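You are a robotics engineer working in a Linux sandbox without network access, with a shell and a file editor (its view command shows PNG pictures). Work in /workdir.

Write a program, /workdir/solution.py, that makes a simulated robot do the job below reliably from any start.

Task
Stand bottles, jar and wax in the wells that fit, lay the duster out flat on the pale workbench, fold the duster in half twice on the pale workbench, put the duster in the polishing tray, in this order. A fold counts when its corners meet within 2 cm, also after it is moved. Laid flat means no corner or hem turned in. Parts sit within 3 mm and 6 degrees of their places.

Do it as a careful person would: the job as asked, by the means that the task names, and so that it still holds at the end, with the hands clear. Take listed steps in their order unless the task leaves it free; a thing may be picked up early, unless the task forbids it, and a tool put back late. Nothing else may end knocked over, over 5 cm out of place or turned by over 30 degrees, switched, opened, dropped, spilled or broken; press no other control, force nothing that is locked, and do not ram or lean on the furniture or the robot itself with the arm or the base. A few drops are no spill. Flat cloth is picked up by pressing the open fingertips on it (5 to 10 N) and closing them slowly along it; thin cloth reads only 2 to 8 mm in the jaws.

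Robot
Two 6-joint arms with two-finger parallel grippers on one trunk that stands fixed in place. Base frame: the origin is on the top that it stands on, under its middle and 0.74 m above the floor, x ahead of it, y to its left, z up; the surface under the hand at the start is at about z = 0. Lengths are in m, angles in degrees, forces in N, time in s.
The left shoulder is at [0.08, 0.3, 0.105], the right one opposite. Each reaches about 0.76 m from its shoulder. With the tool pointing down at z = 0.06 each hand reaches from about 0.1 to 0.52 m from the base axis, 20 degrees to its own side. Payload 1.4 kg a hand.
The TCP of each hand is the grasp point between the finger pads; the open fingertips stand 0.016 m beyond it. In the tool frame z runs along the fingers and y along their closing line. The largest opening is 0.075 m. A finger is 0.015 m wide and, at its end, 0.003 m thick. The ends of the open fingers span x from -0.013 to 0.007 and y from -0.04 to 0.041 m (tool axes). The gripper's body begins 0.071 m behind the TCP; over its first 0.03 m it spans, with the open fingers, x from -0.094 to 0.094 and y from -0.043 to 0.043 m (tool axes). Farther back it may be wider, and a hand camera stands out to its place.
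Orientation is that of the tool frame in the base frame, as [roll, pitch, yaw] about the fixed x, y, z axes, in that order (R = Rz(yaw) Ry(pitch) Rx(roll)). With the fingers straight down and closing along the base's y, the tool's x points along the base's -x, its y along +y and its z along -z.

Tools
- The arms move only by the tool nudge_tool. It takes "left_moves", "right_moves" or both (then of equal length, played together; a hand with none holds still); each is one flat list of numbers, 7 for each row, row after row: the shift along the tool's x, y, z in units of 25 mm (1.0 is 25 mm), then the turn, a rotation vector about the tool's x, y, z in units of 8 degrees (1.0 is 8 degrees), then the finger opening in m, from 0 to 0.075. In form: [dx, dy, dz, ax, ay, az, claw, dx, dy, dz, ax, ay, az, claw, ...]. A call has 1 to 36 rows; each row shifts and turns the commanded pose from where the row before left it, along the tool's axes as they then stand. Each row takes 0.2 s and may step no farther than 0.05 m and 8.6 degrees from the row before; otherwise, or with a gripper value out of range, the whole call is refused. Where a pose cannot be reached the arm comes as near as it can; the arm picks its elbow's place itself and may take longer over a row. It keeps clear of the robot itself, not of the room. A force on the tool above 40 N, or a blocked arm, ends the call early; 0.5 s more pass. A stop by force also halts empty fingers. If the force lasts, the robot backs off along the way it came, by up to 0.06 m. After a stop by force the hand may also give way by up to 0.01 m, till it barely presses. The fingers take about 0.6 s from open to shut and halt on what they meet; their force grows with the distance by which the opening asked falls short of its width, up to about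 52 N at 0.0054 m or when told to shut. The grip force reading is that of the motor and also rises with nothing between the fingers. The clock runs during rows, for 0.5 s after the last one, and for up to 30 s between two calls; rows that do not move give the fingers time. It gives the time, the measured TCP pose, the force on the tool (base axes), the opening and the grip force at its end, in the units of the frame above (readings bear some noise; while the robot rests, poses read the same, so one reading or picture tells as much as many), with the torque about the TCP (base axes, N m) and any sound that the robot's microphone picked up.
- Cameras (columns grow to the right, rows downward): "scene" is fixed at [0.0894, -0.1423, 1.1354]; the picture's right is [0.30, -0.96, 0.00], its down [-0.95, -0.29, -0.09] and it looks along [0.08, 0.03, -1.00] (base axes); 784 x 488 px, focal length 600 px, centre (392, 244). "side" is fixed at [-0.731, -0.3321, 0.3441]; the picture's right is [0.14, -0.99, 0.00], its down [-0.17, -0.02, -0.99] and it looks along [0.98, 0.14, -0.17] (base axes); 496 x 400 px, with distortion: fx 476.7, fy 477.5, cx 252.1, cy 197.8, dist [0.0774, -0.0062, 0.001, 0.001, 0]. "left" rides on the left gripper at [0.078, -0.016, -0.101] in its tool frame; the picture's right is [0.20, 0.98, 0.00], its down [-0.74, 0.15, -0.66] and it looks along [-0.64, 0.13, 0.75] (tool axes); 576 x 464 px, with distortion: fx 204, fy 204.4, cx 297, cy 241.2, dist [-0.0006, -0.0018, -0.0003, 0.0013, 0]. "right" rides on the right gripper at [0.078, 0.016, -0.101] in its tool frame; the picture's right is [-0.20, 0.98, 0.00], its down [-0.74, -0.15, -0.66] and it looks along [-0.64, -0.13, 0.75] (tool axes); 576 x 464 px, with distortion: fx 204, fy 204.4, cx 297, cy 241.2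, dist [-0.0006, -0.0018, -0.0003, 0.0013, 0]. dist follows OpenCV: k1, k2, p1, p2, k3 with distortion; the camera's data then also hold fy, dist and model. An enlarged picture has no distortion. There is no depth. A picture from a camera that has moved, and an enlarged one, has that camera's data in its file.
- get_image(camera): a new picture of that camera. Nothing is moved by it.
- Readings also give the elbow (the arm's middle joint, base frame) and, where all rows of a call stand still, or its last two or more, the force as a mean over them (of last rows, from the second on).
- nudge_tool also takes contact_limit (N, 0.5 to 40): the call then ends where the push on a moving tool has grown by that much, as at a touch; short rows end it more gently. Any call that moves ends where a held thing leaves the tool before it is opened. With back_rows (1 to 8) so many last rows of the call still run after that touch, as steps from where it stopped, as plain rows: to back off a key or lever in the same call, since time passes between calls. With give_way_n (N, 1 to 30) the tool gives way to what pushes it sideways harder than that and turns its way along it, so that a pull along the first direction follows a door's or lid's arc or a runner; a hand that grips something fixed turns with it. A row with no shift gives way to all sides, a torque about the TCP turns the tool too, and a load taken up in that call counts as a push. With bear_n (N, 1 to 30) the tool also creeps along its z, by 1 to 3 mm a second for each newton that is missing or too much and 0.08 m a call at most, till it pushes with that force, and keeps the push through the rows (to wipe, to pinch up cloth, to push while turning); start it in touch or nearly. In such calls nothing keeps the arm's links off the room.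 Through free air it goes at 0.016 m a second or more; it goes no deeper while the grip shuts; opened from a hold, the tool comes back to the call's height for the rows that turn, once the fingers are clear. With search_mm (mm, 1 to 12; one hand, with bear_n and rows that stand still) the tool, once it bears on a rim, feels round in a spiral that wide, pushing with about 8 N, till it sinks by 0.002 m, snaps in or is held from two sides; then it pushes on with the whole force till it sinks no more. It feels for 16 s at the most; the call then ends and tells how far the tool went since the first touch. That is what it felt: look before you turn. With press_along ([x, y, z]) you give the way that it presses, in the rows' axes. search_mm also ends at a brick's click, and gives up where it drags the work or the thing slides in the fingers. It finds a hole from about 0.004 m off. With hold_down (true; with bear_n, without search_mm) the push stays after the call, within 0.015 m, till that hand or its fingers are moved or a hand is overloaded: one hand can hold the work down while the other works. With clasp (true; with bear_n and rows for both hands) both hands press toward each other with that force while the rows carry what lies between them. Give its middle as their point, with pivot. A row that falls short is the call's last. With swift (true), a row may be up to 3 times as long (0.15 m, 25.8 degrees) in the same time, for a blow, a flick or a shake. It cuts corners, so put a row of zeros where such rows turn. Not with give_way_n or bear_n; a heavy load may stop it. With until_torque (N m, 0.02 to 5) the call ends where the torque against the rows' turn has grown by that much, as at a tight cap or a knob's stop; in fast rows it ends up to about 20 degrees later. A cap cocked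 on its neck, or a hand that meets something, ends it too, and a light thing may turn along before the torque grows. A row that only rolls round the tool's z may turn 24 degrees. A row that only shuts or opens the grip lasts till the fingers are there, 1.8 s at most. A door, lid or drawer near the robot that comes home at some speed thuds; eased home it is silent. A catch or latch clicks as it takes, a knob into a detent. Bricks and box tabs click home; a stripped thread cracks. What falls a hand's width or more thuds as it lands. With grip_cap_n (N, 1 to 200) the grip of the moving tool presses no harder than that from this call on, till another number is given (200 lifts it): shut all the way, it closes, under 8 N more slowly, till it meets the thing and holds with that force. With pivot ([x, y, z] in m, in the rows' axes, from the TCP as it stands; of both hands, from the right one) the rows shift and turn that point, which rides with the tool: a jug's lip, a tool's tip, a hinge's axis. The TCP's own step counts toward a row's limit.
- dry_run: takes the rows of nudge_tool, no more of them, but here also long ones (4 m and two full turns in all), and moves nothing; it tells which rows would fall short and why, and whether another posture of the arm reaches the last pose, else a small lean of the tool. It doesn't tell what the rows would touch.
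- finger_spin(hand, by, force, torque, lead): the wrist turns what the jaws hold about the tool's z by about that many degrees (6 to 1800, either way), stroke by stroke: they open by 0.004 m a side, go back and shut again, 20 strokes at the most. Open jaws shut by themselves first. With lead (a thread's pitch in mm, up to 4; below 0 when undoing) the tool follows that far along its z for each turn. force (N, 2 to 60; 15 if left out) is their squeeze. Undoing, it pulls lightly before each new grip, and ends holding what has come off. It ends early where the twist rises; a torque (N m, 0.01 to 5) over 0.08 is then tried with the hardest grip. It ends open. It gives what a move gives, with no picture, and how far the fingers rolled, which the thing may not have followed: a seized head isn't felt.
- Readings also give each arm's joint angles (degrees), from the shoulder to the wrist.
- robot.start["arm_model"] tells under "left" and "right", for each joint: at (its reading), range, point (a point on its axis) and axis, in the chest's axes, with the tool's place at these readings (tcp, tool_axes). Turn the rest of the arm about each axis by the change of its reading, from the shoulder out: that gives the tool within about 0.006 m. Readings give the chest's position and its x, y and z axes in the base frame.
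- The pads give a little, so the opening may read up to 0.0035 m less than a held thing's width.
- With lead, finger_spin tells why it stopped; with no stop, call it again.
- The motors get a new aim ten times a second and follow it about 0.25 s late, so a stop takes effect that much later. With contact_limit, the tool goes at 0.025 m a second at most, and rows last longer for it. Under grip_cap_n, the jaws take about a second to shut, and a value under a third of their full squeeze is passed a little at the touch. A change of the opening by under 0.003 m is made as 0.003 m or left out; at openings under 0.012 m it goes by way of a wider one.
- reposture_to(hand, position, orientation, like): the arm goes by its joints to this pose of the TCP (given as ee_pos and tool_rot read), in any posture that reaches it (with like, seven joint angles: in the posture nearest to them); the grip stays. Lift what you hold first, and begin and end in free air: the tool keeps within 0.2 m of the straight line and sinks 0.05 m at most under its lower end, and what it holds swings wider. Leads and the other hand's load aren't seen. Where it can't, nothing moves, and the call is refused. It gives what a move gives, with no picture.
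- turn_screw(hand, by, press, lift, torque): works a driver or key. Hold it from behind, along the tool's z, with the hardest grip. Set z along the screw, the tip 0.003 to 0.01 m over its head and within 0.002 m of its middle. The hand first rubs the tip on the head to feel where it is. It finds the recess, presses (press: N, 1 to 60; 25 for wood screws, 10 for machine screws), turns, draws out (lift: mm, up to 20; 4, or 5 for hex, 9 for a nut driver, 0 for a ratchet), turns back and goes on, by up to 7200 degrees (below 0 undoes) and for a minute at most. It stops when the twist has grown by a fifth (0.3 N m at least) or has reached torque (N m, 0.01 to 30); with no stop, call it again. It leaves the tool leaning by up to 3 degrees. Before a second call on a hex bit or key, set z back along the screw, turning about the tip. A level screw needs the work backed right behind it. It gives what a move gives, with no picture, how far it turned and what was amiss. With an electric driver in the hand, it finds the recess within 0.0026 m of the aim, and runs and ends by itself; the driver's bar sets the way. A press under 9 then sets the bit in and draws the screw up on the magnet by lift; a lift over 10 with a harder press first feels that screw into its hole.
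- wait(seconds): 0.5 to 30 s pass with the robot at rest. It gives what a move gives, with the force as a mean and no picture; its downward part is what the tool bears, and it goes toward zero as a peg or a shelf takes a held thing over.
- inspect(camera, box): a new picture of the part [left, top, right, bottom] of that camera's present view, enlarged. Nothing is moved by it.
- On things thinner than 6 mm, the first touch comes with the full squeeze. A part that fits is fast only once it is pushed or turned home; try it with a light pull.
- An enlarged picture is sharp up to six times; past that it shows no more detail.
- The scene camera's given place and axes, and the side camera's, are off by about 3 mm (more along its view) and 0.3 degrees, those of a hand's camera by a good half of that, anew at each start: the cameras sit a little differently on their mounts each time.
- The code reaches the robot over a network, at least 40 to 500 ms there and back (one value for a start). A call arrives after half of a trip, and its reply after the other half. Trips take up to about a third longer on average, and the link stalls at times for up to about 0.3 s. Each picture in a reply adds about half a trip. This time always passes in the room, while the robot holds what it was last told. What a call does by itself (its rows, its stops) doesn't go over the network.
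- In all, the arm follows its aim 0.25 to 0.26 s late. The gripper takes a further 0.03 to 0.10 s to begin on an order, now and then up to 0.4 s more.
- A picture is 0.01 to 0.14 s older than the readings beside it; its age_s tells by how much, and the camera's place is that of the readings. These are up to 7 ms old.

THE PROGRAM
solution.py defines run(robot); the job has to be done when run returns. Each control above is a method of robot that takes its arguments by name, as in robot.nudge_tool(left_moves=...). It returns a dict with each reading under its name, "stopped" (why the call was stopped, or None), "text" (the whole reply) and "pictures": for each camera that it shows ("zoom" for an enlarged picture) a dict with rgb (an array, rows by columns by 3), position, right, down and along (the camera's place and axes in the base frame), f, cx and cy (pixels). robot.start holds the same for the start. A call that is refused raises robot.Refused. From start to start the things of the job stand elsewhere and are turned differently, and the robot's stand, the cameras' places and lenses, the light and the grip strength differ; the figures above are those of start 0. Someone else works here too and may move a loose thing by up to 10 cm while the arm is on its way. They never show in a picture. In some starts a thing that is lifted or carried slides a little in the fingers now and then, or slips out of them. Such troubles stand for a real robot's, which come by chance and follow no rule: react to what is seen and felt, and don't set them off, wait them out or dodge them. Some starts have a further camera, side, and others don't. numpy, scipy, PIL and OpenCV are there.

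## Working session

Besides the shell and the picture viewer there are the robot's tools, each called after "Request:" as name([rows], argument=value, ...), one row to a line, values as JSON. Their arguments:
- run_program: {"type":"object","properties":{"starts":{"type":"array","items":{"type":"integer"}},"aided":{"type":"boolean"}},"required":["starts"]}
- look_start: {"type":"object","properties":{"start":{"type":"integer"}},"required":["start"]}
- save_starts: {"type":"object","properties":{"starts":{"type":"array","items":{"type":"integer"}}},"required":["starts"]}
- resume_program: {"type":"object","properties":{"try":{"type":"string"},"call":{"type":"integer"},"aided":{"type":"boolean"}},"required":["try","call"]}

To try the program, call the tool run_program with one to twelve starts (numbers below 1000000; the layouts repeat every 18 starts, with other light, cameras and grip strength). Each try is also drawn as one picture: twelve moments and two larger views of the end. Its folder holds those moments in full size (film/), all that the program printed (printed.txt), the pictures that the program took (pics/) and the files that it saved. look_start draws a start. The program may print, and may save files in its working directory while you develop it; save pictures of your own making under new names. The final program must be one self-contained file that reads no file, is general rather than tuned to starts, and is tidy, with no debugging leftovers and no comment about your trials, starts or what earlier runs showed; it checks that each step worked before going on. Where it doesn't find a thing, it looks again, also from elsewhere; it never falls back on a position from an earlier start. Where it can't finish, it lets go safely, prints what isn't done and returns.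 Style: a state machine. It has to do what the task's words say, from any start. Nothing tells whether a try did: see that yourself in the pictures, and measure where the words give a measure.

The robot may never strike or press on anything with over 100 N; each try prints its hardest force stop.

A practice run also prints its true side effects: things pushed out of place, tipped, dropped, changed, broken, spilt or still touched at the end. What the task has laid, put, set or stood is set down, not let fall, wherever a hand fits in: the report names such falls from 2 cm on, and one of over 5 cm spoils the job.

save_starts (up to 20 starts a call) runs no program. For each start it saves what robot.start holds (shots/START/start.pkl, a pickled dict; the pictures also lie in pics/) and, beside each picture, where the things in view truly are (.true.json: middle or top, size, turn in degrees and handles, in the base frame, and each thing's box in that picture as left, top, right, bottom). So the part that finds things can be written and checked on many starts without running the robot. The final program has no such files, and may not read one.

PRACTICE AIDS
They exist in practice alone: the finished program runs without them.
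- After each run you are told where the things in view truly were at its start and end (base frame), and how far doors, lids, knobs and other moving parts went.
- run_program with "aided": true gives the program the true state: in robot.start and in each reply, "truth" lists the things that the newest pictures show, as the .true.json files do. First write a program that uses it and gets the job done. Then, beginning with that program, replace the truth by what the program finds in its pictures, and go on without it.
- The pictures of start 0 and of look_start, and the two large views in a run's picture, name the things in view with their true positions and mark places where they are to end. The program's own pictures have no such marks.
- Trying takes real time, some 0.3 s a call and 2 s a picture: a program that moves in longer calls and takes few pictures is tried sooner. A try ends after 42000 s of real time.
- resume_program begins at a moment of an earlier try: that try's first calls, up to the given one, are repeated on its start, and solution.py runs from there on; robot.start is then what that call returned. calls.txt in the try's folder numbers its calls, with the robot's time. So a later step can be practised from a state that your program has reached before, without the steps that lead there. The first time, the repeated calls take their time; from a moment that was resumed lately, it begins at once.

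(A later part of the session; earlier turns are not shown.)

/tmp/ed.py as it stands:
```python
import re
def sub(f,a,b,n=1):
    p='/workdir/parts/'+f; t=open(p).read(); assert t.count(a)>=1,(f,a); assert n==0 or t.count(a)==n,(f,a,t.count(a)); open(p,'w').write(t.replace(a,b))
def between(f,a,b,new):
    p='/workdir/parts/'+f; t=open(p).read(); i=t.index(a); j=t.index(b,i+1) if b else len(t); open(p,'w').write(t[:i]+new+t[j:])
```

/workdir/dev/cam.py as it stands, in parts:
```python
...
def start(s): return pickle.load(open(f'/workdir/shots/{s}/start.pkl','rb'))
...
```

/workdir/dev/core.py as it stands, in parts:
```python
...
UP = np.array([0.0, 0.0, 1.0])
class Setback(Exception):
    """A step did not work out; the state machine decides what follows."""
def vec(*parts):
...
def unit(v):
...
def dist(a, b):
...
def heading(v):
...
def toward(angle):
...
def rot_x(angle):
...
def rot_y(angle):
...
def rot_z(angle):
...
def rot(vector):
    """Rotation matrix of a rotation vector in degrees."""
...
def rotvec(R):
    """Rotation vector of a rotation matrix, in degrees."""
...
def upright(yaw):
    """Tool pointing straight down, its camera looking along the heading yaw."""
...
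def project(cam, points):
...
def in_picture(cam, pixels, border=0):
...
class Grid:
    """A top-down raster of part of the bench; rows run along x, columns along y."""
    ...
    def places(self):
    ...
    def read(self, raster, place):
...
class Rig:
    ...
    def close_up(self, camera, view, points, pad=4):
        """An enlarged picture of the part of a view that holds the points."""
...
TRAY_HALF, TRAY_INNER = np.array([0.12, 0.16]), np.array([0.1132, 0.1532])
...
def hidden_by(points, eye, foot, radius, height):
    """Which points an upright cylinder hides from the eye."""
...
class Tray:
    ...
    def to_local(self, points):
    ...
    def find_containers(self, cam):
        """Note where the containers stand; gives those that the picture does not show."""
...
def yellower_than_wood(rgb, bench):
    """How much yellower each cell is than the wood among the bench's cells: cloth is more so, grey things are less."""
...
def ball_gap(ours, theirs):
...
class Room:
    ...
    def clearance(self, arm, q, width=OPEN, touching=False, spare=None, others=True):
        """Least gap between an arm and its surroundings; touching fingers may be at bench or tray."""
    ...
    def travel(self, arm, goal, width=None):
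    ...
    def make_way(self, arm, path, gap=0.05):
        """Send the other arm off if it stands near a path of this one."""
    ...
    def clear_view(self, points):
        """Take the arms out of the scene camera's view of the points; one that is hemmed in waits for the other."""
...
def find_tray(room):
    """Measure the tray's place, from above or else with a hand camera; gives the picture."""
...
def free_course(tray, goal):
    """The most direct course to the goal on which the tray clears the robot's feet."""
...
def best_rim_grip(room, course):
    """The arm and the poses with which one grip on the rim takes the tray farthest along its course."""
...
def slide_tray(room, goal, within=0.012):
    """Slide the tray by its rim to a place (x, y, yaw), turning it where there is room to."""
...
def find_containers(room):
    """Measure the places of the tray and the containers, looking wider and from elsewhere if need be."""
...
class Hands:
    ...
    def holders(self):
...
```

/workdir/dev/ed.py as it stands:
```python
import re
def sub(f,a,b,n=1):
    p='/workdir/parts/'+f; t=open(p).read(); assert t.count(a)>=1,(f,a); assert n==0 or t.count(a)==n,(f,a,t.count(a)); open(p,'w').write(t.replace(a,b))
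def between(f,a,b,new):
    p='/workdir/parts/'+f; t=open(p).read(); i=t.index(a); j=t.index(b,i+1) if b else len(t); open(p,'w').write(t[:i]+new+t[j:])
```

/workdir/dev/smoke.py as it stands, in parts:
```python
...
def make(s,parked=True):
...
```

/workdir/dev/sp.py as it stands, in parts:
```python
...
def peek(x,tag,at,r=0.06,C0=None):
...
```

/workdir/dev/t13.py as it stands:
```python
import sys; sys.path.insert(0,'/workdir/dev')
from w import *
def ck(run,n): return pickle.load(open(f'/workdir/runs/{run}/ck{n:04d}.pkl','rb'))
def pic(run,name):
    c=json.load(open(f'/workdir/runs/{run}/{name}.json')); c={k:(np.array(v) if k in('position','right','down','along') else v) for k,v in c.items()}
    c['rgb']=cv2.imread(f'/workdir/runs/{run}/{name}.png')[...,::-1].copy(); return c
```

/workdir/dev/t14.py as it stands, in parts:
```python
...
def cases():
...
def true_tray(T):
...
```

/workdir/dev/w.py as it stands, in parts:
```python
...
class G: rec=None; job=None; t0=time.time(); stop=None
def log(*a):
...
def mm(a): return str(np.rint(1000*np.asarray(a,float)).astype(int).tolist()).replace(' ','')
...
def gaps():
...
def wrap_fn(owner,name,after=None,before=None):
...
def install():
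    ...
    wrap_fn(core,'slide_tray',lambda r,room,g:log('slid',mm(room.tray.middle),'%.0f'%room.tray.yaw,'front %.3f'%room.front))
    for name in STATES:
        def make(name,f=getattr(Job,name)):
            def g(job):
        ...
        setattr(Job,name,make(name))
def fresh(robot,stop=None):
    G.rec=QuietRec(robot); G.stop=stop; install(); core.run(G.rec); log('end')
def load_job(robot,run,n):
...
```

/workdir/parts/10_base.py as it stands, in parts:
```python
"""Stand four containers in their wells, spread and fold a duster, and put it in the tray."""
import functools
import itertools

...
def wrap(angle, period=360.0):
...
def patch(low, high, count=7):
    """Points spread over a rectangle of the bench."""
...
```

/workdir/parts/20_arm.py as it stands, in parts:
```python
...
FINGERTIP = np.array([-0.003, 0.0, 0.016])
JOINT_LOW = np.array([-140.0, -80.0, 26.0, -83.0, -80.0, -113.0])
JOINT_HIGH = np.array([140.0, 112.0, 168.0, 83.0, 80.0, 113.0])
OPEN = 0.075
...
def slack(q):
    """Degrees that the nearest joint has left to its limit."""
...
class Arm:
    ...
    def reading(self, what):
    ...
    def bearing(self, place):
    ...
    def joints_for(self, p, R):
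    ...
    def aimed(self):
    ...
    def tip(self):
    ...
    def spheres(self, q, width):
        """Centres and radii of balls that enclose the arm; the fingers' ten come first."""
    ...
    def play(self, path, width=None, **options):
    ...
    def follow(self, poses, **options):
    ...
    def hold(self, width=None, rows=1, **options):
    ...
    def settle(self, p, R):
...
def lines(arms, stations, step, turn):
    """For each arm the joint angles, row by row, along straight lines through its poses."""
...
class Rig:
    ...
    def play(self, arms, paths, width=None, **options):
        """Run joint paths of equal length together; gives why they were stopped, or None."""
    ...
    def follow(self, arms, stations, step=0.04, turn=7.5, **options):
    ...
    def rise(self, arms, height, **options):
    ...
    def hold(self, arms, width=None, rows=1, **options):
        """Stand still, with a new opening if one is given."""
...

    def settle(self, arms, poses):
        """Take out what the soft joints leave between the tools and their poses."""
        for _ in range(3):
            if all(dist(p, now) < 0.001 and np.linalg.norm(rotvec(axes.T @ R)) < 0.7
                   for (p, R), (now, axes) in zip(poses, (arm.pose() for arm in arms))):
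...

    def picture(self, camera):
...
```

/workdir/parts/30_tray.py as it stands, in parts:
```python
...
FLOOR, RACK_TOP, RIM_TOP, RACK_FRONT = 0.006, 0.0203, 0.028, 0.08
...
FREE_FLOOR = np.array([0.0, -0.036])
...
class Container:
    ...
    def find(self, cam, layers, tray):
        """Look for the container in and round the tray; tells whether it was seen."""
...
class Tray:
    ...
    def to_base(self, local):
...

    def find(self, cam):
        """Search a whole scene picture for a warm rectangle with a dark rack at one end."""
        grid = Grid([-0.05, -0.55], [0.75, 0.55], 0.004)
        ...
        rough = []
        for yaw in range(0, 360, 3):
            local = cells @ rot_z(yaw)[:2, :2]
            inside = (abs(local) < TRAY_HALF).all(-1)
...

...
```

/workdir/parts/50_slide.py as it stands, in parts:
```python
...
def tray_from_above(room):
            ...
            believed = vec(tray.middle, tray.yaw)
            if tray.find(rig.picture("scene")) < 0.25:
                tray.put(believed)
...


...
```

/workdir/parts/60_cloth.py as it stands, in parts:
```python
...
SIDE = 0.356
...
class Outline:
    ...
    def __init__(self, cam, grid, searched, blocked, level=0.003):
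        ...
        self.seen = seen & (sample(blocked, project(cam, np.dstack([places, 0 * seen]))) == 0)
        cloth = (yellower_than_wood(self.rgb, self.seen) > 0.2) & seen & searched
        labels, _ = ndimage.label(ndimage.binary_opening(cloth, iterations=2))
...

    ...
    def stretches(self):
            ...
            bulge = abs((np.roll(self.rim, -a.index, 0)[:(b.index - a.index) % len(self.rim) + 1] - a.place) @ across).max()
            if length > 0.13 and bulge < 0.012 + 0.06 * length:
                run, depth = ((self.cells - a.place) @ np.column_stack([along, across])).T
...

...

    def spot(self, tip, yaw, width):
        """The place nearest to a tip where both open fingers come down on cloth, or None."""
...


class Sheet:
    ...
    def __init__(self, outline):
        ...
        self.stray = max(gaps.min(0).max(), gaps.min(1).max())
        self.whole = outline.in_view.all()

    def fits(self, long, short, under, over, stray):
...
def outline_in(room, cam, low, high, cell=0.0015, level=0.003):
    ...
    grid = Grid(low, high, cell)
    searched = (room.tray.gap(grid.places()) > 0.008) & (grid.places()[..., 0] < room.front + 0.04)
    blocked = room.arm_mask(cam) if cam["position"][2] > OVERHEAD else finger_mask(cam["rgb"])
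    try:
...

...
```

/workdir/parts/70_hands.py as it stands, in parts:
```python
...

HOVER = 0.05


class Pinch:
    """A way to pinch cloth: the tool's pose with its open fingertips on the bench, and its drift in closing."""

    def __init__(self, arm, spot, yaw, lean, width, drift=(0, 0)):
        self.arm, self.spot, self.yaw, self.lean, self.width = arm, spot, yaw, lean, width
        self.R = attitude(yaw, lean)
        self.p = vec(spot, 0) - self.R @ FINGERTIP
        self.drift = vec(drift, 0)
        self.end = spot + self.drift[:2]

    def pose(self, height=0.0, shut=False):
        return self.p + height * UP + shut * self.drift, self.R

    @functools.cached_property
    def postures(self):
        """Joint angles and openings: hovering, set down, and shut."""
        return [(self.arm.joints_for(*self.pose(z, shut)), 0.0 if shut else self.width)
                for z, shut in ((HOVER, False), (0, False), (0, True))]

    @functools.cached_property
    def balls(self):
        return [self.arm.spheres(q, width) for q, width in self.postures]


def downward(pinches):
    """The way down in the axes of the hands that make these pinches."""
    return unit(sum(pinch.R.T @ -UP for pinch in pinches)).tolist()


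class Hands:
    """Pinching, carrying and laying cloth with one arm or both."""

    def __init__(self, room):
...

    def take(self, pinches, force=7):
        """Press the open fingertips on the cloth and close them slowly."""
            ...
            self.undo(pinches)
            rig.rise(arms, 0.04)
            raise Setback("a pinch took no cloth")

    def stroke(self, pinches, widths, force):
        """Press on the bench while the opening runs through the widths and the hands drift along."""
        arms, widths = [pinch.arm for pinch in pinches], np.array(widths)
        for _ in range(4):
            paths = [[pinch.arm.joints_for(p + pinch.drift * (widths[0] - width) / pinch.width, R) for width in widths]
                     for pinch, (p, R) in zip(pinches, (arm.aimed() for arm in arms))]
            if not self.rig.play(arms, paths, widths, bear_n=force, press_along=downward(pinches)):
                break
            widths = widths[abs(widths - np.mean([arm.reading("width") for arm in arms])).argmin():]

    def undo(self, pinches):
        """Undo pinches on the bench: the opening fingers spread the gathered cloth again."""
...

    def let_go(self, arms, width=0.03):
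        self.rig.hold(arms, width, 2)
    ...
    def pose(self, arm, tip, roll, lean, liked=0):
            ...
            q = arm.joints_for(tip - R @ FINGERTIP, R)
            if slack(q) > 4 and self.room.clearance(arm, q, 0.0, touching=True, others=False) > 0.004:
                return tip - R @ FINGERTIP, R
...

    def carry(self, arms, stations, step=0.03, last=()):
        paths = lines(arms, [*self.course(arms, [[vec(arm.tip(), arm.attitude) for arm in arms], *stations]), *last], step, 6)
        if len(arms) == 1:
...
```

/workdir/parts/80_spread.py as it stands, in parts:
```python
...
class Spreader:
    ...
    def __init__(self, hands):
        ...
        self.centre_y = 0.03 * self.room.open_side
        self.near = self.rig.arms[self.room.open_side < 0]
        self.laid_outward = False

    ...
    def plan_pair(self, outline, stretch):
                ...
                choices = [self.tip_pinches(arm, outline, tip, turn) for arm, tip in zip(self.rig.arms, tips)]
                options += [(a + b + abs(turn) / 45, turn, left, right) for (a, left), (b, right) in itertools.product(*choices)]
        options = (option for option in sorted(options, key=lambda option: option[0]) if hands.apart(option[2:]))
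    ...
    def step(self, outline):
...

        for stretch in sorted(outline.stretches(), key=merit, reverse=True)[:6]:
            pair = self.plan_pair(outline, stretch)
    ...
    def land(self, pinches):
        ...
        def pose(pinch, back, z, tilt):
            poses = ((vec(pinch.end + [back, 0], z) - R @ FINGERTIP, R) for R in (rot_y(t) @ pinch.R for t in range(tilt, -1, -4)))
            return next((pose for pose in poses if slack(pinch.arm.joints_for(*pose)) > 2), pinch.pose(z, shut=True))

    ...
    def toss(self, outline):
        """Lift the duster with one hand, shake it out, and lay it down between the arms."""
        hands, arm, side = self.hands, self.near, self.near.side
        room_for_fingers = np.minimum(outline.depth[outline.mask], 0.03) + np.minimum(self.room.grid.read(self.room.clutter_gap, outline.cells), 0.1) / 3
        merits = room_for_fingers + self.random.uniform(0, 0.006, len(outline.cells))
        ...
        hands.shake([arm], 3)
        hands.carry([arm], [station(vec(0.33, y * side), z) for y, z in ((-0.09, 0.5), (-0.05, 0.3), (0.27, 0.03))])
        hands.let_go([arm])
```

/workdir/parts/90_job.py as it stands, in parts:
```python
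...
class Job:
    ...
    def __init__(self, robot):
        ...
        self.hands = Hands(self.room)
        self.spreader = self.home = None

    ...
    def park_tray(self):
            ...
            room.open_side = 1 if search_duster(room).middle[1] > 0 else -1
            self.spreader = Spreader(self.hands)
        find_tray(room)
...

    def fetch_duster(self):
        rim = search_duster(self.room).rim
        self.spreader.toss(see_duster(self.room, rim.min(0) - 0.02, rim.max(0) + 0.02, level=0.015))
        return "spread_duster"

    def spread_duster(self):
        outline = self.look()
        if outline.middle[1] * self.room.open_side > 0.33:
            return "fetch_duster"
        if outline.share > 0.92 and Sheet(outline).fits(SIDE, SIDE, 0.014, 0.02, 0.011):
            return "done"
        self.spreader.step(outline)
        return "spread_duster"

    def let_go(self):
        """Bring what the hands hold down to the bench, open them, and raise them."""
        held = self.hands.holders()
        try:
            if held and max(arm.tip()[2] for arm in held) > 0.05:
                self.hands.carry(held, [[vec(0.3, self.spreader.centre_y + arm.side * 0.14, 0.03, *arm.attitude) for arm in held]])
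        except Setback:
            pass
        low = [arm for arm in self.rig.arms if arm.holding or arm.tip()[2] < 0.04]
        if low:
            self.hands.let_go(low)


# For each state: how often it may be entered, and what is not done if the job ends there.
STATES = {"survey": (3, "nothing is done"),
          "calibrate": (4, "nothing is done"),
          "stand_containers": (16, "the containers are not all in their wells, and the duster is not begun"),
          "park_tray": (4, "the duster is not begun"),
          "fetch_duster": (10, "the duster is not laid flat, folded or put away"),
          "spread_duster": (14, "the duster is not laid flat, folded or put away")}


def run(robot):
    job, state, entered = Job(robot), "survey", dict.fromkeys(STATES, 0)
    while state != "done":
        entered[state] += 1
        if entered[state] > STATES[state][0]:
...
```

```bash
cd /workdir && cat > /tmp/e.py <<'E'
from ed import *
sub('30_tray.py','def find(self, cam):\n        """Search a whole','def find(self, cam, yaws=range(0, 360, 3)):\n        """Search a whole')
sub('30_tray.py','        for yaw in range(0, 360, 3):\n            local','        for yaw in yaws:\n            local')
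sub('50_slide.py','tray.find(rig.picture("scene")) < 0.25','tray.find(rig.picture("scene"), tray.yaw + np.arange(-51, 52, 3)) < 0.25')
# ---- cloth
sub('60_cloth.py','if length > 0.13 and bulge < 0.012 + 0.06 * length:','if length > 0.11 and bulge < 0.06:')
sub('60_cloth.py','''    def spot(self, tip''','''    def edge_from(self, place, inward):
        """Where the cloth begins on a line through a place near its edge."""
        line = place + np.arange(-0.02, 0.03, 0.001)[:, None] * inward
        return line[self.grid.read(self.mask, line).argmax()]

    def spot(self, tip''')
sub('60_cloth.py','''        self.whole = outline.in_view.all()
''','''        self.whole, self.middle = outline.in_view.all(), corners.mean(0)

    def ends(self, way):
        """The midpoints of the two opposite sides that lie hindmost and foremost in a direction."""
        k = np.argmin(self.midpoints @ way)
        return self.midpoints[k], self.midpoints[k - 2]
''')
sub('60_cloth.py','''    searched = (room.tray.gap(grid.places()) > 0.008) & (grid.places()[..., 0] < room.front + 0.04)
''','''    searched = ((room.tray.gap(grid.places()) > 0.008) | (level > FLOOR + 0.0025) & room.tray.floor_side(grid.places())) & (grid.places()[..., 0] < room.front + 0.04)
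''') if 0 else 0
# ---- hands
between('70_hands.py','class Pinch:','def downward','''class Pinch:
    """A way to pinch cloth: where the open fingertips come down, and the hand's drift in closing.

    With a step, the finger toward which the hand drifts stands that much higher than the other.
    """

    def __init__(self, arm, spot, yaw, lean, width, drift=(0, 0), step=0.0):
        self.arm, self.spot, self.yaw, self.lean, self.width, self.step = arm, spot, yaw, lean, width, step
        self.R, self.drift = attitude(yaw, lean), vec(drift, 0)
        self.end = spot + self.drift[:2]

    def pose(self, height=0.0, closed=0.0):
        """The tool's pose with the fingertips at a height and closed by a share of the way."""
        R = rot(np.cross(unit(self.drift), UP) * np.degrees(self.step / max(self.width * (1 - closed), 0.02))) @ self.R
        return vec(self.spot, height) + closed * self.drift - R @ FINGERTIP, R

    @functools.cached_property
    def postures(self):
        """Joint angles and openings: hovering, set down, and shut."""
        return [(self.arm.joints_for(*self.pose(z, closed)), self.width * (1 - closed)) for z, closed in ((HOVER, 0), (0, 0), (0, 1))]

    @functools.cached_property
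    def balls(self):
        return [self.arm.spheres(q, width) for q, width in self.postures]


def closing(width, end=0.0, pace=0.004):
    """Openings, row by row, for pressing, then closing slowly; the last bit is one step, as the gripper needs."""
    return [width] * 10 + list(np.arange(width, max(end, 0.013) - 0.0005, -pace)) + [end] * (1 if end else 4)


''')
between('70_hands.py','    def take(self, pinches','    def let_go(','''    def come_down(self, pinches):
        """Bring the open fingertips to just above the cloth."""
        rig, arms = self.rig, [pinch.arm for pinch in pinches]
        for pinch in pinches:
            self.room.make_way(pinch.arm, [q for q, _ in pinch.postures])
        for pinch in pinches:
            self.room.travel(pinch.arm, pinch.postures[0][0], pinch.width)
        rig.settle(arms, [pinch.pose(HOVER) for pinch in pinches], 0.004)
        if rig.follow(arms, [[pinch.pose(0.025) for pinch in pinches]], step=0.015):
            raise Setback("the fingers met something on their way down")
        rig.settle(arms, [pinch.pose(0.025) for pinch in pinches])
        rig.follow(arms, [[pinch.pose(0.007) for pinch in pinches]], step=0.008)

    def take(self, pinches):
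        """Press the open fingertips on the cloth and close them slowly."""
        self.come_down(pinches)
        self.stroke(pinches, closing(pinches[0].width), 7)
        self.clamp(pinches, 0.008)

    def clamp(self, pinches, lift):
        """Squeeze with the full force, lift a little, and check that there is cloth between the fingers."""
        rig, arms = self.rig, [pinch.arm for pinch in pinches]
        rig.hold(arms, rows=2, grip_cap_n=40)
        rig.rise(arms, lift, grip_cap_n=200)
        for arm, pinch in zip(arms, pinches):
            arm.attitude, arm.holding = (pinch.yaw, pinch.lean), arm.reading("width") > 0.001
        if not all(arm.holding for arm in arms):
            self.undo(pinches)
            rig.rise(arms, 0.04)
            raise Setback("a pinch took no cloth")

    def press(self, pinches, shares, widths, force):
        """Bear on the bench while the hands go through shares of their drift, with these openings."""
        arms = [pinch.arm for pinch in pinches]
        heights = [(p + R @ FINGERTIP)[2] for p, R in (arm.aimed() for arm in arms)]
        paths = [[pinch.arm.joints_for(*pinch.pose(z, share)) for share in shares] for pinch, z in zip(pinches, heights)]
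        return self.rig.play(arms, paths, widths, bear_n=force, press_along=downward(pinches))

    def stroke(self, pinches, widths, force):
        """Bear on the bench while the opening runs through the widths and the hands drift along."""
        widths = np.array(widths)
        for _ in range(4):
            if not self.press(pinches, 1 - widths / pinches[0].width, widths, force):
                break
            widths = widths[abs(widths - np.mean([pinch.arm.reading("width") for pinch in pinches])).argmin():]

    def undo(self, pinches):
        """Undo pinches on the bench: the opening fingers spread the gathered cloth again."""
        width = pinches[0].width
        self.rig.follow([pinch.arm for pinch in pinches], [[pinch.pose(0.006, 1) for pinch in pinches]], step=0.008)
        self.stroke(pinches, [0.0] * 8 + list(np.arange(0.013, width, 0.004)) + [width] * 2, 5)
        for pinch in pinches:
            pinch.arm.holding = False

    def push(self, pinches):
        """Slide lying cloth under the open fingertips, as far as the pinches drift."""
        self.come_down(pinches)
        steps = np.linspace(0, 1, 3 + int(np.linalg.norm(pinches[0].drift) / 0.008))
        self.press(pinches, vec([0] * 9, steps, 1, 1), None, 5)
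        self.rig.rise([pinch.arm for pinch in pinches], 0.04)

''')
sub('70_hands.py','if slack(q) > 4 and self.room','if slack(q) > 4 and q[2] > ELBOW_EASY and self.room')
sub('70_hands.py','HOVER = 0.05\n','HOVER, ELBOW_EASY = 0.05, 38\n')
sub('70_hands.py','''    def carry(self, arms, stations, step=0.03, last=()):
        paths = lines(arms, [*self.course(arms, [[vec(arm.tip(), arm.attitude) for arm in arms], *stations]), *last], step, 6)''','''    def carry(self, arms, stations, step=0.03):
        paths = lines(arms, self.course(arms, [[vec(arm.tip(), arm.attitude) for arm in arms], *stations]), step, 6)''')
sub('20_arm.py','def settle(self, arms, poses):','def settle(self, arms, poses, within=0.001):')
sub('20_arm.py','dist(p, now) < 0.001 and np.linalg.norm(rotvec(axes.T @ R)) < 0.7','dist(p, now) < within and np.linalg.norm(rotvec(axes.T @ R)) < 700 * within')
# ---- spread
sub('80_spread.py','pinch.pose(z, shut=True))','pinch.pose(z, 1))')
sub('80_spread.py','''                options += [(a + b + abs(turn) / 45, turn''','''                cost = abs(turn) / 45 + 2 * (outline.share > 0.8) * (stretch.outward @ toward(turn) > 0)
                options += [(a + b + cost, turn''')
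sub('80_spread.py','reverse=True)[:6]','reverse=True)[:10]')
sub('80_spread.py','((-0.09, 0.5), (-0.05, 0.3), (0.27, 0.03))','((-0.09, 0.5), (-0.08, 0.3), (0.17, 0.03))')
sub('80_spread.py','''        rig.rise(arms, 0.04)

    def toss''','''        rig.rise(arms, 0.04)
        overhang = NEAR_HEM + SIDE + 0.008 - self.room.front
        if overhang > 0.004:
            self.draw_in(vec(-overhang, -0.4 * overhang * self.room.open_side))

    def draw_in(self, way):
        """Slide the flat cloth toward the robot, where the bench is too short for it."""
        both = self.hands.together(*(
            [pinch for yaw in (0, -45, -90) for pinch in self.hands.pinches(
                arm, vec(NEAR_HEM + 0.05, self.centre_y + arm.side * 0.12), arm.side * yaw, 0.04, way)] for arm in self.rig.arms))
        if both:
            self.hands.push(both)

    def toss''')
E
dev/py /tmp/e.py && cat > parts/85_fold.py <<'E'
# ------------------------------------------- folding the duster and putting it away

HALF, HEM_DEPTH, PACKET = SIDE / 2, 0.03, 0.002
STRIP_X, PACKET_X, FOLD_EDGE_Y, LOADING_Y = 0.21, 0.3, 0.012, -0.128


class Wish:
    """Where a hand's fingertips are to be, and the tool axes liked there.

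    Give tells how readily the hand turns away from these: about the vertical, the closing line and the tool's x.
    """

    def __init__(self, arm, place, R, width=0.0, give=(4, 10, 12)):
        self.arm, self.place, self.R, self.width, self.give = arm, place, R, width, np.array(give, float)

    def pitched(self, angle):
        """The turns that swing the fingertips outward by about that angle."""
        turn = self.R.T @ vec(toward(self.arm.bearing(self.place) - 90), 0) * angle
        return vec(0, turn[1], turn[0]) / self.give * (self.give > 1)

    def pose(self, turns):
        a, b, c = turns * self.give
        R = rot_z(a) @ self.R @ rot_y(b) @ rot_x(c)
        return self.place - R @ FINGERTIP, R


FIXED = 0.01, 0.01, 0.01


def grant(room, stations):
    """For each station's wishes, the nearest poses that the arms can take side by side."""
    def lacks(wishes, turns):
        parts, balls = [], []
        for wish, own in zip(wishes, turns.reshape(-1, 3)):
            q = wish.arm.joints_for(*wish.pose(own))
            gap = room.clearance(wish.arm, q, wish.width, touching=True, others=False)
            parts += [6 - np.minimum(q - JOINT_LOW, JOINT_HIGH - q), 7 - 1000 * gap]
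            balls.append(wish.arm.spheres(q, wish.width))
        return np.maximum(vec(*parts, 32 - 1000 * ball_gap(*balls) if len(balls) == 2 else 0), 0)

    course, last = [], []
    for wishes in stations:
        for first in last + [vec(*(wish.pitched(angle) for wish in wishes)) for angle in (0, 20, 40)]:
            turns = least_squares(lambda x: vec(x - 5, 3 * lacks(wishes, x - 5)), first + 5, max_nfev=60, xtol=1e-4, ftol=1e-3).x - 5
            if lacks(wishes, turns).max() < 1:
                break
        if lacks(wishes, turns).max() > 3:
            raise Setback(f"the hands cannot get to {np.round(wishes[0].place, 2)}")
        course.append([wish.pose(own) for wish, own in zip(wishes, turns.reshape(-1, 3))])
        last = [turns]
    return course


class Folder:
    """Folds the duster by lifting it along the line of the fold and laying it down, and draws it into the tray."""

    def __init__(self, hands):
        self.hands, self.room, self.rig = hands, hands.room, hands.rig
        self.side = self.room.open_side
        self.near, self.far = self.rig.arms[::self.side]

    def fold_sheet(self, outline):
        """The first fold: it leaves a strip that lies across the robot's front with its open edge away."""
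        hands, arms = self.hands, self.rig.arms
        right, left = Sheet(outline).ends(vec(0, 1))
        along = unit(left - right)
        spots = outline.on_check_line(left - 0.015 * along, -along), outline.on_check_line(right + 0.015 * along, along)
        turn, span = heading(spots[0] - spots[1]) - 90, dist(*spots) + 0.004
        pinches = hands.together(*(hands.pinches(arm, spot, turn - 90 * arm.side, PINCH) for arm, spot in zip(arms, spots)))
        if pinches is None:
            raise Setback("the middles of the duster's sides are out of reach")
        hands.take(pinches)
        hands.carry(arms, [bar(np.mean(spots, 0), 0.19, span, (-90, 90), turn)], 0.02)
        stations = (0.29, 0.19), (0.3, 0.16), (0.12, 0.07), (0.05, 0.025), (0, 0.008)
        hands.carry(arms, [bar(vec(STRIP_X + x, 0.025 * self.side), z, span, (-90, 90)) for x, z in stations])
        hands.let_go(arms, 0.02)

    def come_over(self, pinch, height):
        """Bring a hand over its spot, the other tilting away if it already holds the cloth."""
        arm, other, pose = pinch.arm, self.rig.other(pinch.arm), pinch.pose(height)
        wishes = [Wish(arm, vec(pinch.spot, 0.065), pinch.R, pinch.width, (10, 10, 10))]
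        if other.holding:
            place = vec(other.tip()[:2], 0.025)
            aside = grant(self.room, [[Wish(other, place, upright(other.attitude[0])),
                                       Wish(arm, vec(pinch.spot, 0.008), pose[1], pinch.width, FIXED)]])[0][0]
            other.follow([aside], step=0.015)
            other.settle(*aside)
            wishes.append(Wish(other, place, aside[1], give=FIXED))
        self.room.travel(arm, arm.joints_for(*grant(self.room, [wishes])[0][0]), pinch.width)
        if arm.follow([pose], step=0.015):
            raise Setback("the fingers met something on their way down")
        arm.settle(*pose)

    def upright_pinch(self, arm, spot, yaw, width, **options):
        for lean in sorted(range(-12, 13, 3), key=abs):
            pinch = Pinch(arm, spot, yaw, lean, width, **options)
            if slack(arm.joints_for(*pinch.pose(0.022))) > 3:
                return pinch
        raise Setback(f"the {arm.name} hand cannot stand upright on the duster")

    def ruck(self, pinch):
        """Take both layers: short strokes make them stand up between the fingers, which then close in the air."""
        hands, arm = self.hands, pinch.arm
        self.come_over(pinch, 0.014)
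        arm.follow([pinch.pose(0.006)], step=0.008)
        for end in (0.045, 0.04):
            arm.hold(OPEN, 3)
            hands.stroke([pinch], closing(OPEN, end, 0.005), 8)
            arm.follow([pinch.pose(0.012)] * 2, step=0.008)
        arm.hold(np.array([0.032, 0.024, 0.016, 0, 0, 0]), 6)
        hands.clamp([pinch], 0.0)

    def grip_hem(self, pinch):
        """Take an edge of the packet, one finger on the bench and one on the cloth."""
        self.come_over(pinch, 0.022)
        pinch.arm.follow([pinch.pose(0.011)], step=0.008)
        self.hands.stroke([pinch], closing(pinch.width), 6)
        self.hands.clamp([pinch], 0.012)

    def abreast(self, outer, x, span, stations):
        """The poses of both hands, one behind the other along x, for stations (y, z, opening)."""
        return grant(self.room, [[Wish(arm, vec(x + (span if arm is outer else -span) / 2, self.side * y, z), upright(0), width)
                                  for arm in self.rig.arms] for y, z, width in stations])

    def release(self, course, widths):
        """Open the fingers while moving on, so that the held edge drops ahead."""
        arms = self.rig.arms
        for poses, width in zip(course, widths):
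            self.rig.follow(arms, [poses], width=width, step=0.012)
        for arm in arms:
            arm.holding = False

    def fold_strip(self, outline):
        """The second fold: it leaves a packet with the new fold toward the tray."""
        closed, loose = Sheet(outline).ends(vec(1, 0))
        across, longer_on_top = unit(loose - closed), vec(0, 0.003 * self.side)
        spots = (outline.on_check_line(loose - 0.018 * across, -across) + longer_on_top,
                 outline.on_check_line(closed + 0.022 * across, across) + 2 * longer_on_top)
        pinches = [self.upright_pinch(arm, spot, heading(spots[0] - spots[1]), OPEN) for arm, spot in zip((self.near, self.far), spots)]
        (x, y), span = np.mean(spots, 0) * [1, self.side], dist(*spots) + 0.003
        lift = [(y, z, 0) for z in (0.03, 0.08, 0.13, 0.17)]
        lay = [(y, z, 0) for y, z in ((0.1, 0.17), (0.17, 0.165), (0.25, 0.16), (0.245, 0.135), (0.15, 0.09), (0.08, 0.05), (0.045, 0.025), (0.025, 0.013))]
        leave = [(0.01, 0.02, 0.03), (-0.02, 0.022, 0.03), (-0.045, 0.028, 0.03), (-0.05, 0.07, 0.03)]
        course = self.abreast(self.near, x, span, lift + lay + leave)
        for pinch in pinches:
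            self.ruck(pinch)
        self.hands.run(self.rig.arms, lines(self.rig.arms, course[:4] + course[3:4] * 3, 0.02, 7.5))
        self.hands.run(self.rig.arms, lines(self.rig.arms, course[4:-4], 0.025, 7.5))
        self.release(course[-4:], 0.03)

    def place_packet(self, outline):
        """Push the packet to where both hands reach its fold; tells whether it lay there already."""
        sheet = Sheet(outline)
        way = vec(PACKET_X - sheet.middle[0], self.side * FOLD_EDGE_Y - sheet.ends(vec(0, self.side))[0][1])
        if abs(way).max() < 0.008:
            return True
        pinch = next(self.hands.pinches(self.near, sheet.middle, 0, OPEN, way), None)
        if pinch is None:
            raise Setback("the folded duster is out of reach")
        self.hands.push([pinch])
        return False

    def draw_into_tray(self, outline):
        """Take the packet by its fold, draw it over the rim, and lay it on the tray's floor."""
        corners = Sheet(outline).corners
        inner, outer = sorted(corners[np.argsort(self.side * corners[:, 1])[:2]], key=lambda corner: corner[0])
        along, width = unit(outer - inner), HEM_DEPTH + 0.007
        inward = self.side * toward(heading(along) + 90)
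        pinches = [self.upright_pinch(arm, outline.edge_from(place, inward) + (HEM_DEPTH - width / 2) * inward, heading(along),
                                      width, drift=inward * width / 2, step=PACKET)
                   for arm, place in ((self.far, outer - 0.021 * along), (self.near, inner + 0.021 * along))]
        (x, y), span = (pinches[0].end + pinches[1].end) / 2 * [1, self.side], dist(pinches[0].end, pinches[1].end) + 0.002
        goal_x, end = self.room.tray.to_base(vec(FREE_FLOOR, 0))[:2] * [1, self.side] - [0, 0.068]
        lift = self.abreast(self.far, x, span, [(y + 0.003, 0.03, 0), (y + 0.01, 0.06, 0)])
        draw = [(stop, 0.065, 0) for stop in np.linspace(y - 0.03, end + 0.03, 5)] + [(end + 0.008, 0.04, 0), (end, 0.024, 0)]
        course = self.abreast(self.far, goal_x, span, draw + [(end - 0.01, 0.034, 0.026), (end - 0.02, 0.05, 0.026), (end - 0.02, 0.09, 0.026)])
        for pinch in pinches:
            self.grip_hem(pinch)
        self.hands.run(self.rig.arms, lines(self.rig.arms, lift + course[:-3], 0.015, 7.5))
        self.release(course[-3:], 0.026)

E
dev/py - <<'E'
from ed import *
between('85_fold.py','    def release(self','    def fold_strip','''    def release(self, course, width):
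        """Open the fingers while moving on, so that the held edge drops ahead."""
        arms = self.rig.arms
        paths = lines(arms, course, 0.006, 7.5)
        self.rig.play(arms, paths, np.minimum(0.013 + 0.01 * np.arange(len(paths[0])), width))
        for arm in arms:
            arm.holding = False

''')
E
python3 dev/build.py; cat > /tmp/a.py <<'E'
from smoke import *
import sys
def show(room,arms,course,tag):
    print(tag,' '.join('/'.join('%d'%np.degrees(np.arccos(-R[2,2])) for p,R in poses) for poses in course))
for s,yaw in ((9,90),(9,270),(0,90)):
    job,fake=make(s); room=job.room; side=room.open_side; F=Folder(job.hands); print('start',s,yaw,side)
    job.tray.put(vec(0.28,-0.295*side,yaw))
    try:
        t0=time.time(); c=F.abreast(F.near,0.30,0.141,[(0.025,z,0) for z in(.03,.08,.13,.17)]+[(y, z, 0) for y, z in ((0.1, 0.17), (0.17, 0.165), (0.25, 0.16), (0.245, 0.135), (0.15, 0.09), (0.08, 0.05), (0.045, 0.025), (0.025, 0.013))]); show(room,0,c,'fold2 %.0fs'%(time.time()-t0))
    except Setback as e: print(e)
    for px in (0.28,0.3,0.32):
      for outer in (F.far,F.near):
        fx=px-(0.036 if yaw==90 else -0.036)
        if fx<0.265: continue
        job.tray.put(vec(fx,LOADING_Y*side,yaw)); end=LOADING_Y-0.068; y=FOLD_EDGE_Y+0.03
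        try:
            P=[F.upright_pinch(a,vec(px+(0.068 if a is outer else -0.068),side*(FOLD_EDGE_Y+0.0115)),0,0.037,drift=vec(0,side*0.0185),step=PACKET) for a in job.rig.arms]
            o=[]
            for a,b in (P,P[::-1]):
                try: c=grant(room,[[Wish(a.arm,vec(a.end,0.025),upright(0)),Wish(b.arm,vec(b.spot,0.008),b.pose(0)[1],b.width,FIXED)]]); o.append('%s first tilts %d'%(a.arm.name[0],np.degrees(np.arccos(-c[0][0][1][2,2]))))
                except Setback: o.append('-')
            c=F.abreast(outer,px,0.138,[(y,0.03,0),(y+.01,0.06,0)]+[(t,0.065,0) for t in np.linspace(y-.03,end+.03,5)]+[(end,0.024,0),(end-.01,.034,.026),(end-.02,.05,.026)])
            show(room,0,c,f'px {px} outer {outer.name} leans {[p.lean for p in P]} {o}')
        except Setback as e: print(px,outer.name,e)
E
dev/py /tmp/a.py
```

```text
start 9 90 1
fold2 1s 29/24 29/25 30/25 28/25 29/25 30/25 21/39 21/39 21/34 21/30 21/30 21/30
px 0.32 outer right leans [0, 0] ['l first tilts 52', '-'] 25/30 25/30 24/29 24/29 24/29 24/29 24/29 24/29 24/29 24/29
px 0.32 outer left leans [0, 0] ['l first tilts 43', '-'] 29/26 29/26 28/27 26/27 23/28 27/27 30/28 32/23 35/20 36/19
start 9 270 1
fold2 1s 29/24 29/25 30/25 28/25 29/25 30/25 21/39 21/39 21/34 21/30 21/30 21/30
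px 0.28 outer right leans [0, 0] ['-', '-'] 31/28 31/28 31/28 29/28 29/28 28/27 27/27 27/33 25/29 25/29
px 0.28 outer left leans [0, 0] ['l first tilts 41', '-'] 28/26 28/26 26/27 25/27 22/31 22/30 24/29 27/28 27/27 31/23
px 0.3 outer right leans [0, 0] ['-', '-'] 30/31 29/30 29/30 29/30 29/30 29/30 28/30 26/34 25/34 23/31
px 0.3 outer left leans [0, 0] ['l first tilts 41', '-'] 28/26 28/26 27/27 25/27 23/31 23/29 28/25 29/26 30/24 33/21
px 0.32 outer right leans [0, 0] ['-', '-'] 29/32 28/31 28/31 28/31 28/31 28/31 28/31 25/34 25/34 23/31
px 0.32 outer left leans [0, 0] ['l first tilts 43', '-'] 29/26 29/26 28/27 10/45 15/36 22/35 27/31 29/28 32/24 35/21
start 0 90 -1
fold2 1s 24/29 25/29 25/30 25/28 25/29 25/30 39/21 39/21 34/21 30/21 30/21 30/21
px 0.32 outer left leans [0, 0] ['-', 'r first tilts 52'] 30/25 30/25 29/24 29/24 29/24 29/24 29/24 29/24 29/24 29/24
px 0.32 outer right leans [0, 0] ['l first tilts 53', 'r first tilts 43'] 26/29 26/29 27/28 27/26 28/23 27/27 24/32 24/31 22/34 19/36
```

```bash
cd /workdir && cat > /tmp/a.py <<'E'
from t14 import *
seen_s=set()
for s,f,c,T in cases():
    tray=true_tray(T)
    if s in seen_s or not in_picture(c,project(c,tray.outline())).all(): continue
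    seen_s.add(s); g=Grid(tray.middle-.22,tray.middle+.22,0.0015); rgb,seen=g.picture(c,0.01); P=g.places()
    out=seen&(tray.gap(P)>0.01); y=yellower_than_wood(rgb,out); L=(P-tray.middle)@rot_z(tray.yaw)[:2,:2]
    fl=(abs(L[...,0])<0.1)&(L[...,1]<0.06)&(L[...,1]>-0.14); rim=(tray.gap(P)==0)&~fl&(L[...,1]<0.06)
    o=sorted(glob.glob(f'/workdir/runs/084_start{s}/o*.png')); cy=None
    if o:
        im=cv2.imread(o[-1])[...,::-1]; yy=yellower_than_wood(im,np.ones(im.shape[:2],bool)); cy=np.percentile(yy[yy>0.2],[5,50]).round(2)
    print(s,'floor',np.percentile(y[fl],[50,99]).round(2),'rim',np.percentile(y[rim],[50,90,99]).round(2),'cloth',cy)
E
dev/py /tmp/a.py
```

```text
0 floor [0.07 0.38] rim [0.07 0.12 0.14] cloth None
1 floor [0.05 0.39] rim [0.03 0.1  0.12] cloth [0.3  0.57]
2 floor [0.06 0.56] rim [0.06 0.11 0.14] cloth [0.36 0.59]
3 floor [0.07 0.35] rim [0.08 0.13 0.15] cloth [0.53 0.62]
4 floor [0.06 0.49] rim [0.05 0.1  0.14] cloth None
5 floor [0.06 0.56] rim [0.06 0.12 0.15] cloth [0.24 0.5 ]
6 floor [0.08 0.6 ] rim [0.07 0.11 0.14] cloth [0.42 0.6 ]
7 floor [0.06 0.4 ] rim [0.04 0.1  0.12] cloth [0.41 0.59]
8 floor [0.04 0.37] rim [0.05 0.11 0.15] cloth None
9 floor [0.07 0.41] rim [0.07 0.12 0.14] cloth [0.48 0.59]
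10 floor [0.08 0.6 ] rim [0.07 0.11 0.13] cloth [0.34 0.61]
11 floor [0.06 0.39] rim [0.06 0.12 0.15] cloth [0.31 0.58]
```

```bash
cd /workdir && cat > /tmp/e.py <<'E'
from ed import *
sub('85_fold.py','STRIP_X, PACKET_X, FOLD_EDGE_Y, LOADING_Y = 0.21, 0.3, 0.012, -0.128','STRIP_X, FOLD_EDGE_Y, LOADING_Y = 0.215, 0.02, -0.135')
sub('85_fold.py','def abreast(self, outer, x, span, stations):','def abreast(self, x, span, stations):')
sub('85_fold.py','(span if arm is outer else -span)','(span if arm is self.near else -span)')
sub('85_fold.py','self.abreast(self.near, ','self.abreast(')
sub('85_fold.py','self.abreast(self.far, ','self.abreast(',2)
sub('85_fold.py','((self.far, outer - 0.021 * along), (self.near, inner + 0.021 * along))','((self.near, outer - 0.021 * along), (self.far, inner + 0.021 * along))')
between('85_fold.py','    def place_packet','    def draw_into_tray','''    def loading_place(self):
        """Where the tray stands to take the packet, and the x of the middle of its free floor there."""
        yaw = self.room.tray.yaw + wrap(90 - self.room.tray.yaw, 180)
        offset = (rot_z(yaw)[:2, :2] @ FREE_FLOOR)[0]
        return vec(0.3 - 0.6 * offset, self.side * LOADING_Y, yaw), 0.3 + 0.4 * offset

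    def misplacement(self, sheet):
        """The way from where the packet lies to where both hands reach its fold and the tray can come alongside."""
        return vec(self.loading_place()[1] - sheet.middle[0], self.side * FOLD_EDGE_Y - sheet.ends(vec(0, self.side))[0][1])

    def push_packet(self, sheet):
        pinch = next(self.hands.pinches(self.near, sheet.middle, 0, OPEN, self.misplacement(sheet)), None)
        if pinch is None:
            raise Setback("the folded duster is out of reach")
        self.hands.push([pinch])

''')
# cloth search region
sub('60_cloth.py','''    searched = (room.tray.gap(grid.places()) > 0.008) & (grid.places()[..., 0] < room.front + 0.04)
''','''    cells = np.dstack([grid.places(), np.full(grid.shape, level)]).reshape(-1, 3)
    behind = [hidden_by(cells, cam["position"], t.foot, t.radius + 0.007, t.height + 0.004) for t in room.tray.containers]
    searched = ((cells[:, 0] < room.front + 0.04) & ~np.any(behind, 0)).reshape(grid.shape)
''')
sub('60_cloth.py','yellower_than_wood(self.rgb, self.seen) > 0.2)','yellower_than_wood(self.rgb, self.seen) > 0.23)')
sub('80_spread.py','''        hands, arm, side = self.hands, self.near, self.near.side
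''','''        hands, side = self.hands, 1 if outline.middle[1] > -0.1 * self.room.open_side else -1
        arm = self.rig.arms[side < 0]
''')
sub('80_spread.py','        self.near = self.rig.arms[self.room.open_side < 0]\n','')
sub('80_spread.py','[station(vec(0.33, y * side), z) for y, z in ((-0.09, 0.5), (-0.08, 0.3), (0.17, 0.03))]','[station(vec(0.33, self.centre_y + y * side), z) for y, z in ((-0.12, 0.5), (-0.11, 0.3), (0.14, 0.03))]')
sub('90_job.py','self.spreader = self.home = None','self.spreader = self.folder = self.home = None')
sub('90_job.py','self.spreader = Spreader(self.hands)','self.spreader, self.folder = Spreader(self.hands), Folder(self.hands)')
between('90_job.py','    def fetch_duster','def run(','''    def fetch_duster(self):
        rim = search_duster(self.room).rim
        if abs(rim[:, 1].mean() - self.spreader.centre_y) > 0.17:
            self.spreader.toss(see_duster(self.room, rim.min(0) - 0.02, rim.max(0) + 0.02, level=0.015))
        return "spread_duster"

    def spread_duster(self):
        outline = self.look()
        if abs(outline.rim[:, 1].mean() - self.spreader.centre_y) > 0.22:
            return "fetch_duster"
        if is_flat(outline):
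            return "fold_once"
        self.spreader.step(outline)
        return "spread_duster"

    def fold_once(self):
        outline = self.look()
        if not is_flat(outline):
            return "spread_duster"
        self.folder.fold_sheet(outline)
        return "fold_again"

    def fold_again(self):
        outline = self.look()
        if not is_strip(outline):
            return "spread_duster"
        self.folder.fold_strip(outline)
        return "bring_tray"

    def bring_tray(self):
        outline = self.look()
        if not is_packet(outline):
            return "park_tray"
        if abs(self.folder.misplacement(Sheet(outline))).max() > 0.01:
            self.folder.push_packet(Sheet(outline))
            return "bring_tray"
        find_tray(self.room)
        slide_tray(self.room, self.folder.loading_place()[0], 0.008)
        return "stow_duster"

    def stow_duster(self):
        outline = self.look()
        if not is_packet(outline) or self.tray.gap(outline.rim).min() == 0:
            return "return_tray"
        if abs(self.folder.misplacement(Sheet(outline))).max() > 0.02:
            return "bring_tray"
        self.folder.draw_into_tray(outline)
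        return "return_tray"

    def return_tray(self):
        room, tray = self.room, self.tray
        find_containers(room)
        outline = see_duster(room, tray.outline().min(0)[:2], tray.outline().max(0)[:2], level=FLOOR + 0.004)
        tray.cloth = tray.to_local(np.column_stack([outline.rim, 0 * outline.rim[:, 0]]))[:, :2]
        if not is_packet(outline) or (abs(tray.cloth) > TRAY_INNER + 0.002).any():
            return "park_tray"
        if dist(tray.middle, self.home[:2]) > 0.02 or abs(wrap(tray.yaw - self.home[2])) > 6:
            slide_tray(room, self.home, 0.015)
            return "return_tray"
        return "done" if all(map(tray.seated, tray.containers)) else "stand_containers"

    def let_go(self):
        """Bring what the hands hold down to the bench, open them, and raise them."""
        rig, held = self.rig, self.hands.holders()
        if held and max(arm.tip()[2] for arm in held) > 0.05:
            middle = np.mean([arm.tip()[:2] for arm in held], 0)
            way = np.clip(middle, (0.2, -0.1), (0.33, 0.1)) - middle
            with contextlib.suppress(Setback):
                self.hands.carry(held, [[vec(arm.tip()[:2] + way, 0.04, *arm.attitude) for arm in held]])
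            with contextlib.suppress(Setback):
                rig.rise(held, 0.04 - min(arm.tip()[2] for arm in held), contact_limit=15)
        low = [arm for arm in rig.arms if arm in held or arm.tip()[2] < 0.04]
        if low:
            with contextlib.suppress(Setback):
                self.hands.let_go(low)


# For each state: how often it may be entered, and what is not done if the job ends there.
STATES = {"survey": (3, "nothing is done"),
          "calibrate": (4, "nothing is done"),
          "stand_containers": (16, "the containers are not all in their wells"),
          "park_tray": (8, "the duster is not laid flat, folded or put away"),
          "fetch_duster": (12, "the duster is not laid flat, folded or put away"),
          "spread_duster": (40, "the duster is not laid flat, folded or put away"),
          "fold_once": (8, "the duster is not folded or put away"),
          "fold_again": (8, "the duster is not folded twice or put away"),
          "bring_tray": (14, "the duster is not in the tray"),
          "stow_duster": (6, "the duster is not in the tray"),
          "return_tray": (10, "the tray is not back in its place")}


''')
sub('10_base.py','import functools\n','import contextlib\nimport functools\n')
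sub('85_fold.py','''class Wish:''','''def is_flat(outline):
    return outline.share > 0.92 and Sheet(outline).fits(SIDE, SIDE, 0.017, 0.02, 0.011)


def is_strip(outline):
    return Sheet(outline).fits(SIDE, HALF, 0.02, 0.012, 0.014)


def is_packet(outline):
    return Sheet(outline).fits(HALF, HALF, 0.022, 0.015, 0.016)


class Wish:''')
E
dev/py /tmp/e.py; python3 dev/build.py; dev/py - <<'E'
t=open('/workdir/dev/w.py').read()
t=t.replace("    for name in STATES:\n","""    def peek(tag):
        def f(r,F,*a,**k):
            rig=F.rig; at=np.mean([a.tip() for a in rig.arms if a.tip()[2]<0.25],0)
            pts=np.array([vec(at[:2]+[a*.13,b*.13],z) for a in(-1,1) for b in(-1,1) for z in(0,at[2]+0.03)])
            if 'side' in G.rec.start['pictures']: rig.close_up('side',G.rec.start['pictures']['side'],pts)
            else: rig.close_up('scene',rig.scene,pts)
            log(' ',tag,[a.reading('width') for a in rig.arms],[mm(a.tip()) for a in rig.arms],mm(corners()),gaps())
        return f
    for n in('ruck','grip_hem'): wrap_fn(Folder,n,peek(n))
    wrap_fn(Folder,'release',peek('released'),lambda F,*a:peek('laid')(0,F))
    wrap_fn(Hands,'push',before=lambda H,P:log('push',[(mm(p.spot),mm(p.drift[:2]),p.yaw,p.lean) for p in P]))
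    wrap_fn(Spreader,'toss',before=lambda *a:log('toss'))
    for name in STATES:
""",1)
t=t.replace("def fresh(robot,stop=None):\n","def fresh(robot,stop=None,**limits):\n    for k,v in limits.items(): STATES[k]=(v,STATES[k][1])\n")
open('/workdir/dev/w.py','w').write(t)
E
cat > /tmp/a.py <<'E'
from smoke import *
install()
class Box:
    "fake outline of a rectangle"
def fake_outline(job,mid,size,turn=0):
    g=Grid((0.05,-0.45),(0.6,0.45),0.0015); P=(g.places()-mid)@rot_z(turn)[:2,:2]; m=(abs(P)<np.array(size)/2).all(-1)
    rgb=np.where(m[...,None],[200,160,60],[200,170,130]).astype(np.uint8); rgb[m&(abs(P)<0.001).any(-1)]=[200,90,60]
    cam=dict(position=vec(0.325,0,100),right=vec(0,1,0),down=vec(1,0,0),along=vec(0,0,-1),f=100/0.0015,cx=g.shape[1]/2+.5,cy=(0.325-0.05)/0.0015+.5,rgb=rgb)
    return Outline(cam,g,np.ones(g.shape,bool),np.zeros(g.shape,np.uint8))
for s,yaw in ((9,90),(9,270),(0,90),(0,270),(1,270)):
    job,fake=make(s); room=job.room; side=room.open_side; F=job.folder=Folder(job.hands); job.tray.put(vec(0.28,-0.295*side,yaw)); t0=time.time()
    def away():
        for a in job.rig.arms: room.clear_view(patch((0.1,-0.2),(0.55,0.2)))
    def step(tag,f,*a):
        away()
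        try: f(*a); print(tag,'ok',end='; ')
        except Setback as e: print(tag,e,[fr.name for fr in traceback.extract_tb(e.__traceback__)][1:],end='; '); job.let_go()
    if s==1: step('draw_in',job.spreader.draw_in,vec(-0.05,-0.02))
    o=fake_outline(job,vec(0.325 if s!=1 else 0.272,0.03*side),(.352,.352),3); assert is_flat(o); step('f1',F.fold_sheet,o)
    o=fake_outline(job,vec(0.305,0.025*side),(.178,.352),2); assert is_strip(o); step('f2',F.fold_strip,o)
    o=fake_outline(job,vec(0.305,0.08*side),(.176,.176),2); assert is_packet(o); step('push',F.push_packet,Sheet(o))
    place,x=F.loading_place(); course=free_course(job.tray,place); a,p=best_rim_grip(room,course); print('rim',a.name,len(p),len(course),end='; '); job.tray.put(place)
    for dx,dy,t in((0,0,0),(0.01,-0.01,4),(-0.01,0.01,-4)):
        o=fake_outline(job,vec(x+dx,(0.108+dy)*side),(.176,.176),t); step('draw',F.draw_into_tray,o)
    print('%.0fs'%(time.time()-t0))
E
dev/py /tmp/a.py
```

```text
f1 ok; f2 the hands cannot get to [0.38 0.03 0.02] ['fold_strip', 'g', 'ruck', 'come_over', 'grant']; push ok; rim right 14 14; draw ok; draw ok; draw ok; 6s
f1 ok; f2 the hands cannot get to [0.38 0.03 0.02] ['fold_strip', 'g', 'ruck', 'come_over', 'grant']; push ok; rim right 14 14; draw ok; draw ok; draw ok; 6s
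f1 ok; f2 ok; push ok; rim left 14 14; draw ok; draw ok; draw ok; 7s
f1 ok; f2 ok; push ok; rim left 14 14; draw ok; draw ok; draw ok; 8s
draw_in ok; f1 ok; f2 the hands cannot get to [0.38 0.03 0.02] ['fold_strip', 'g', 'ruck', 'come_over', 'grant']; push ok; rim right 14 14; draw ok; draw ok; draw ok; 7s
```

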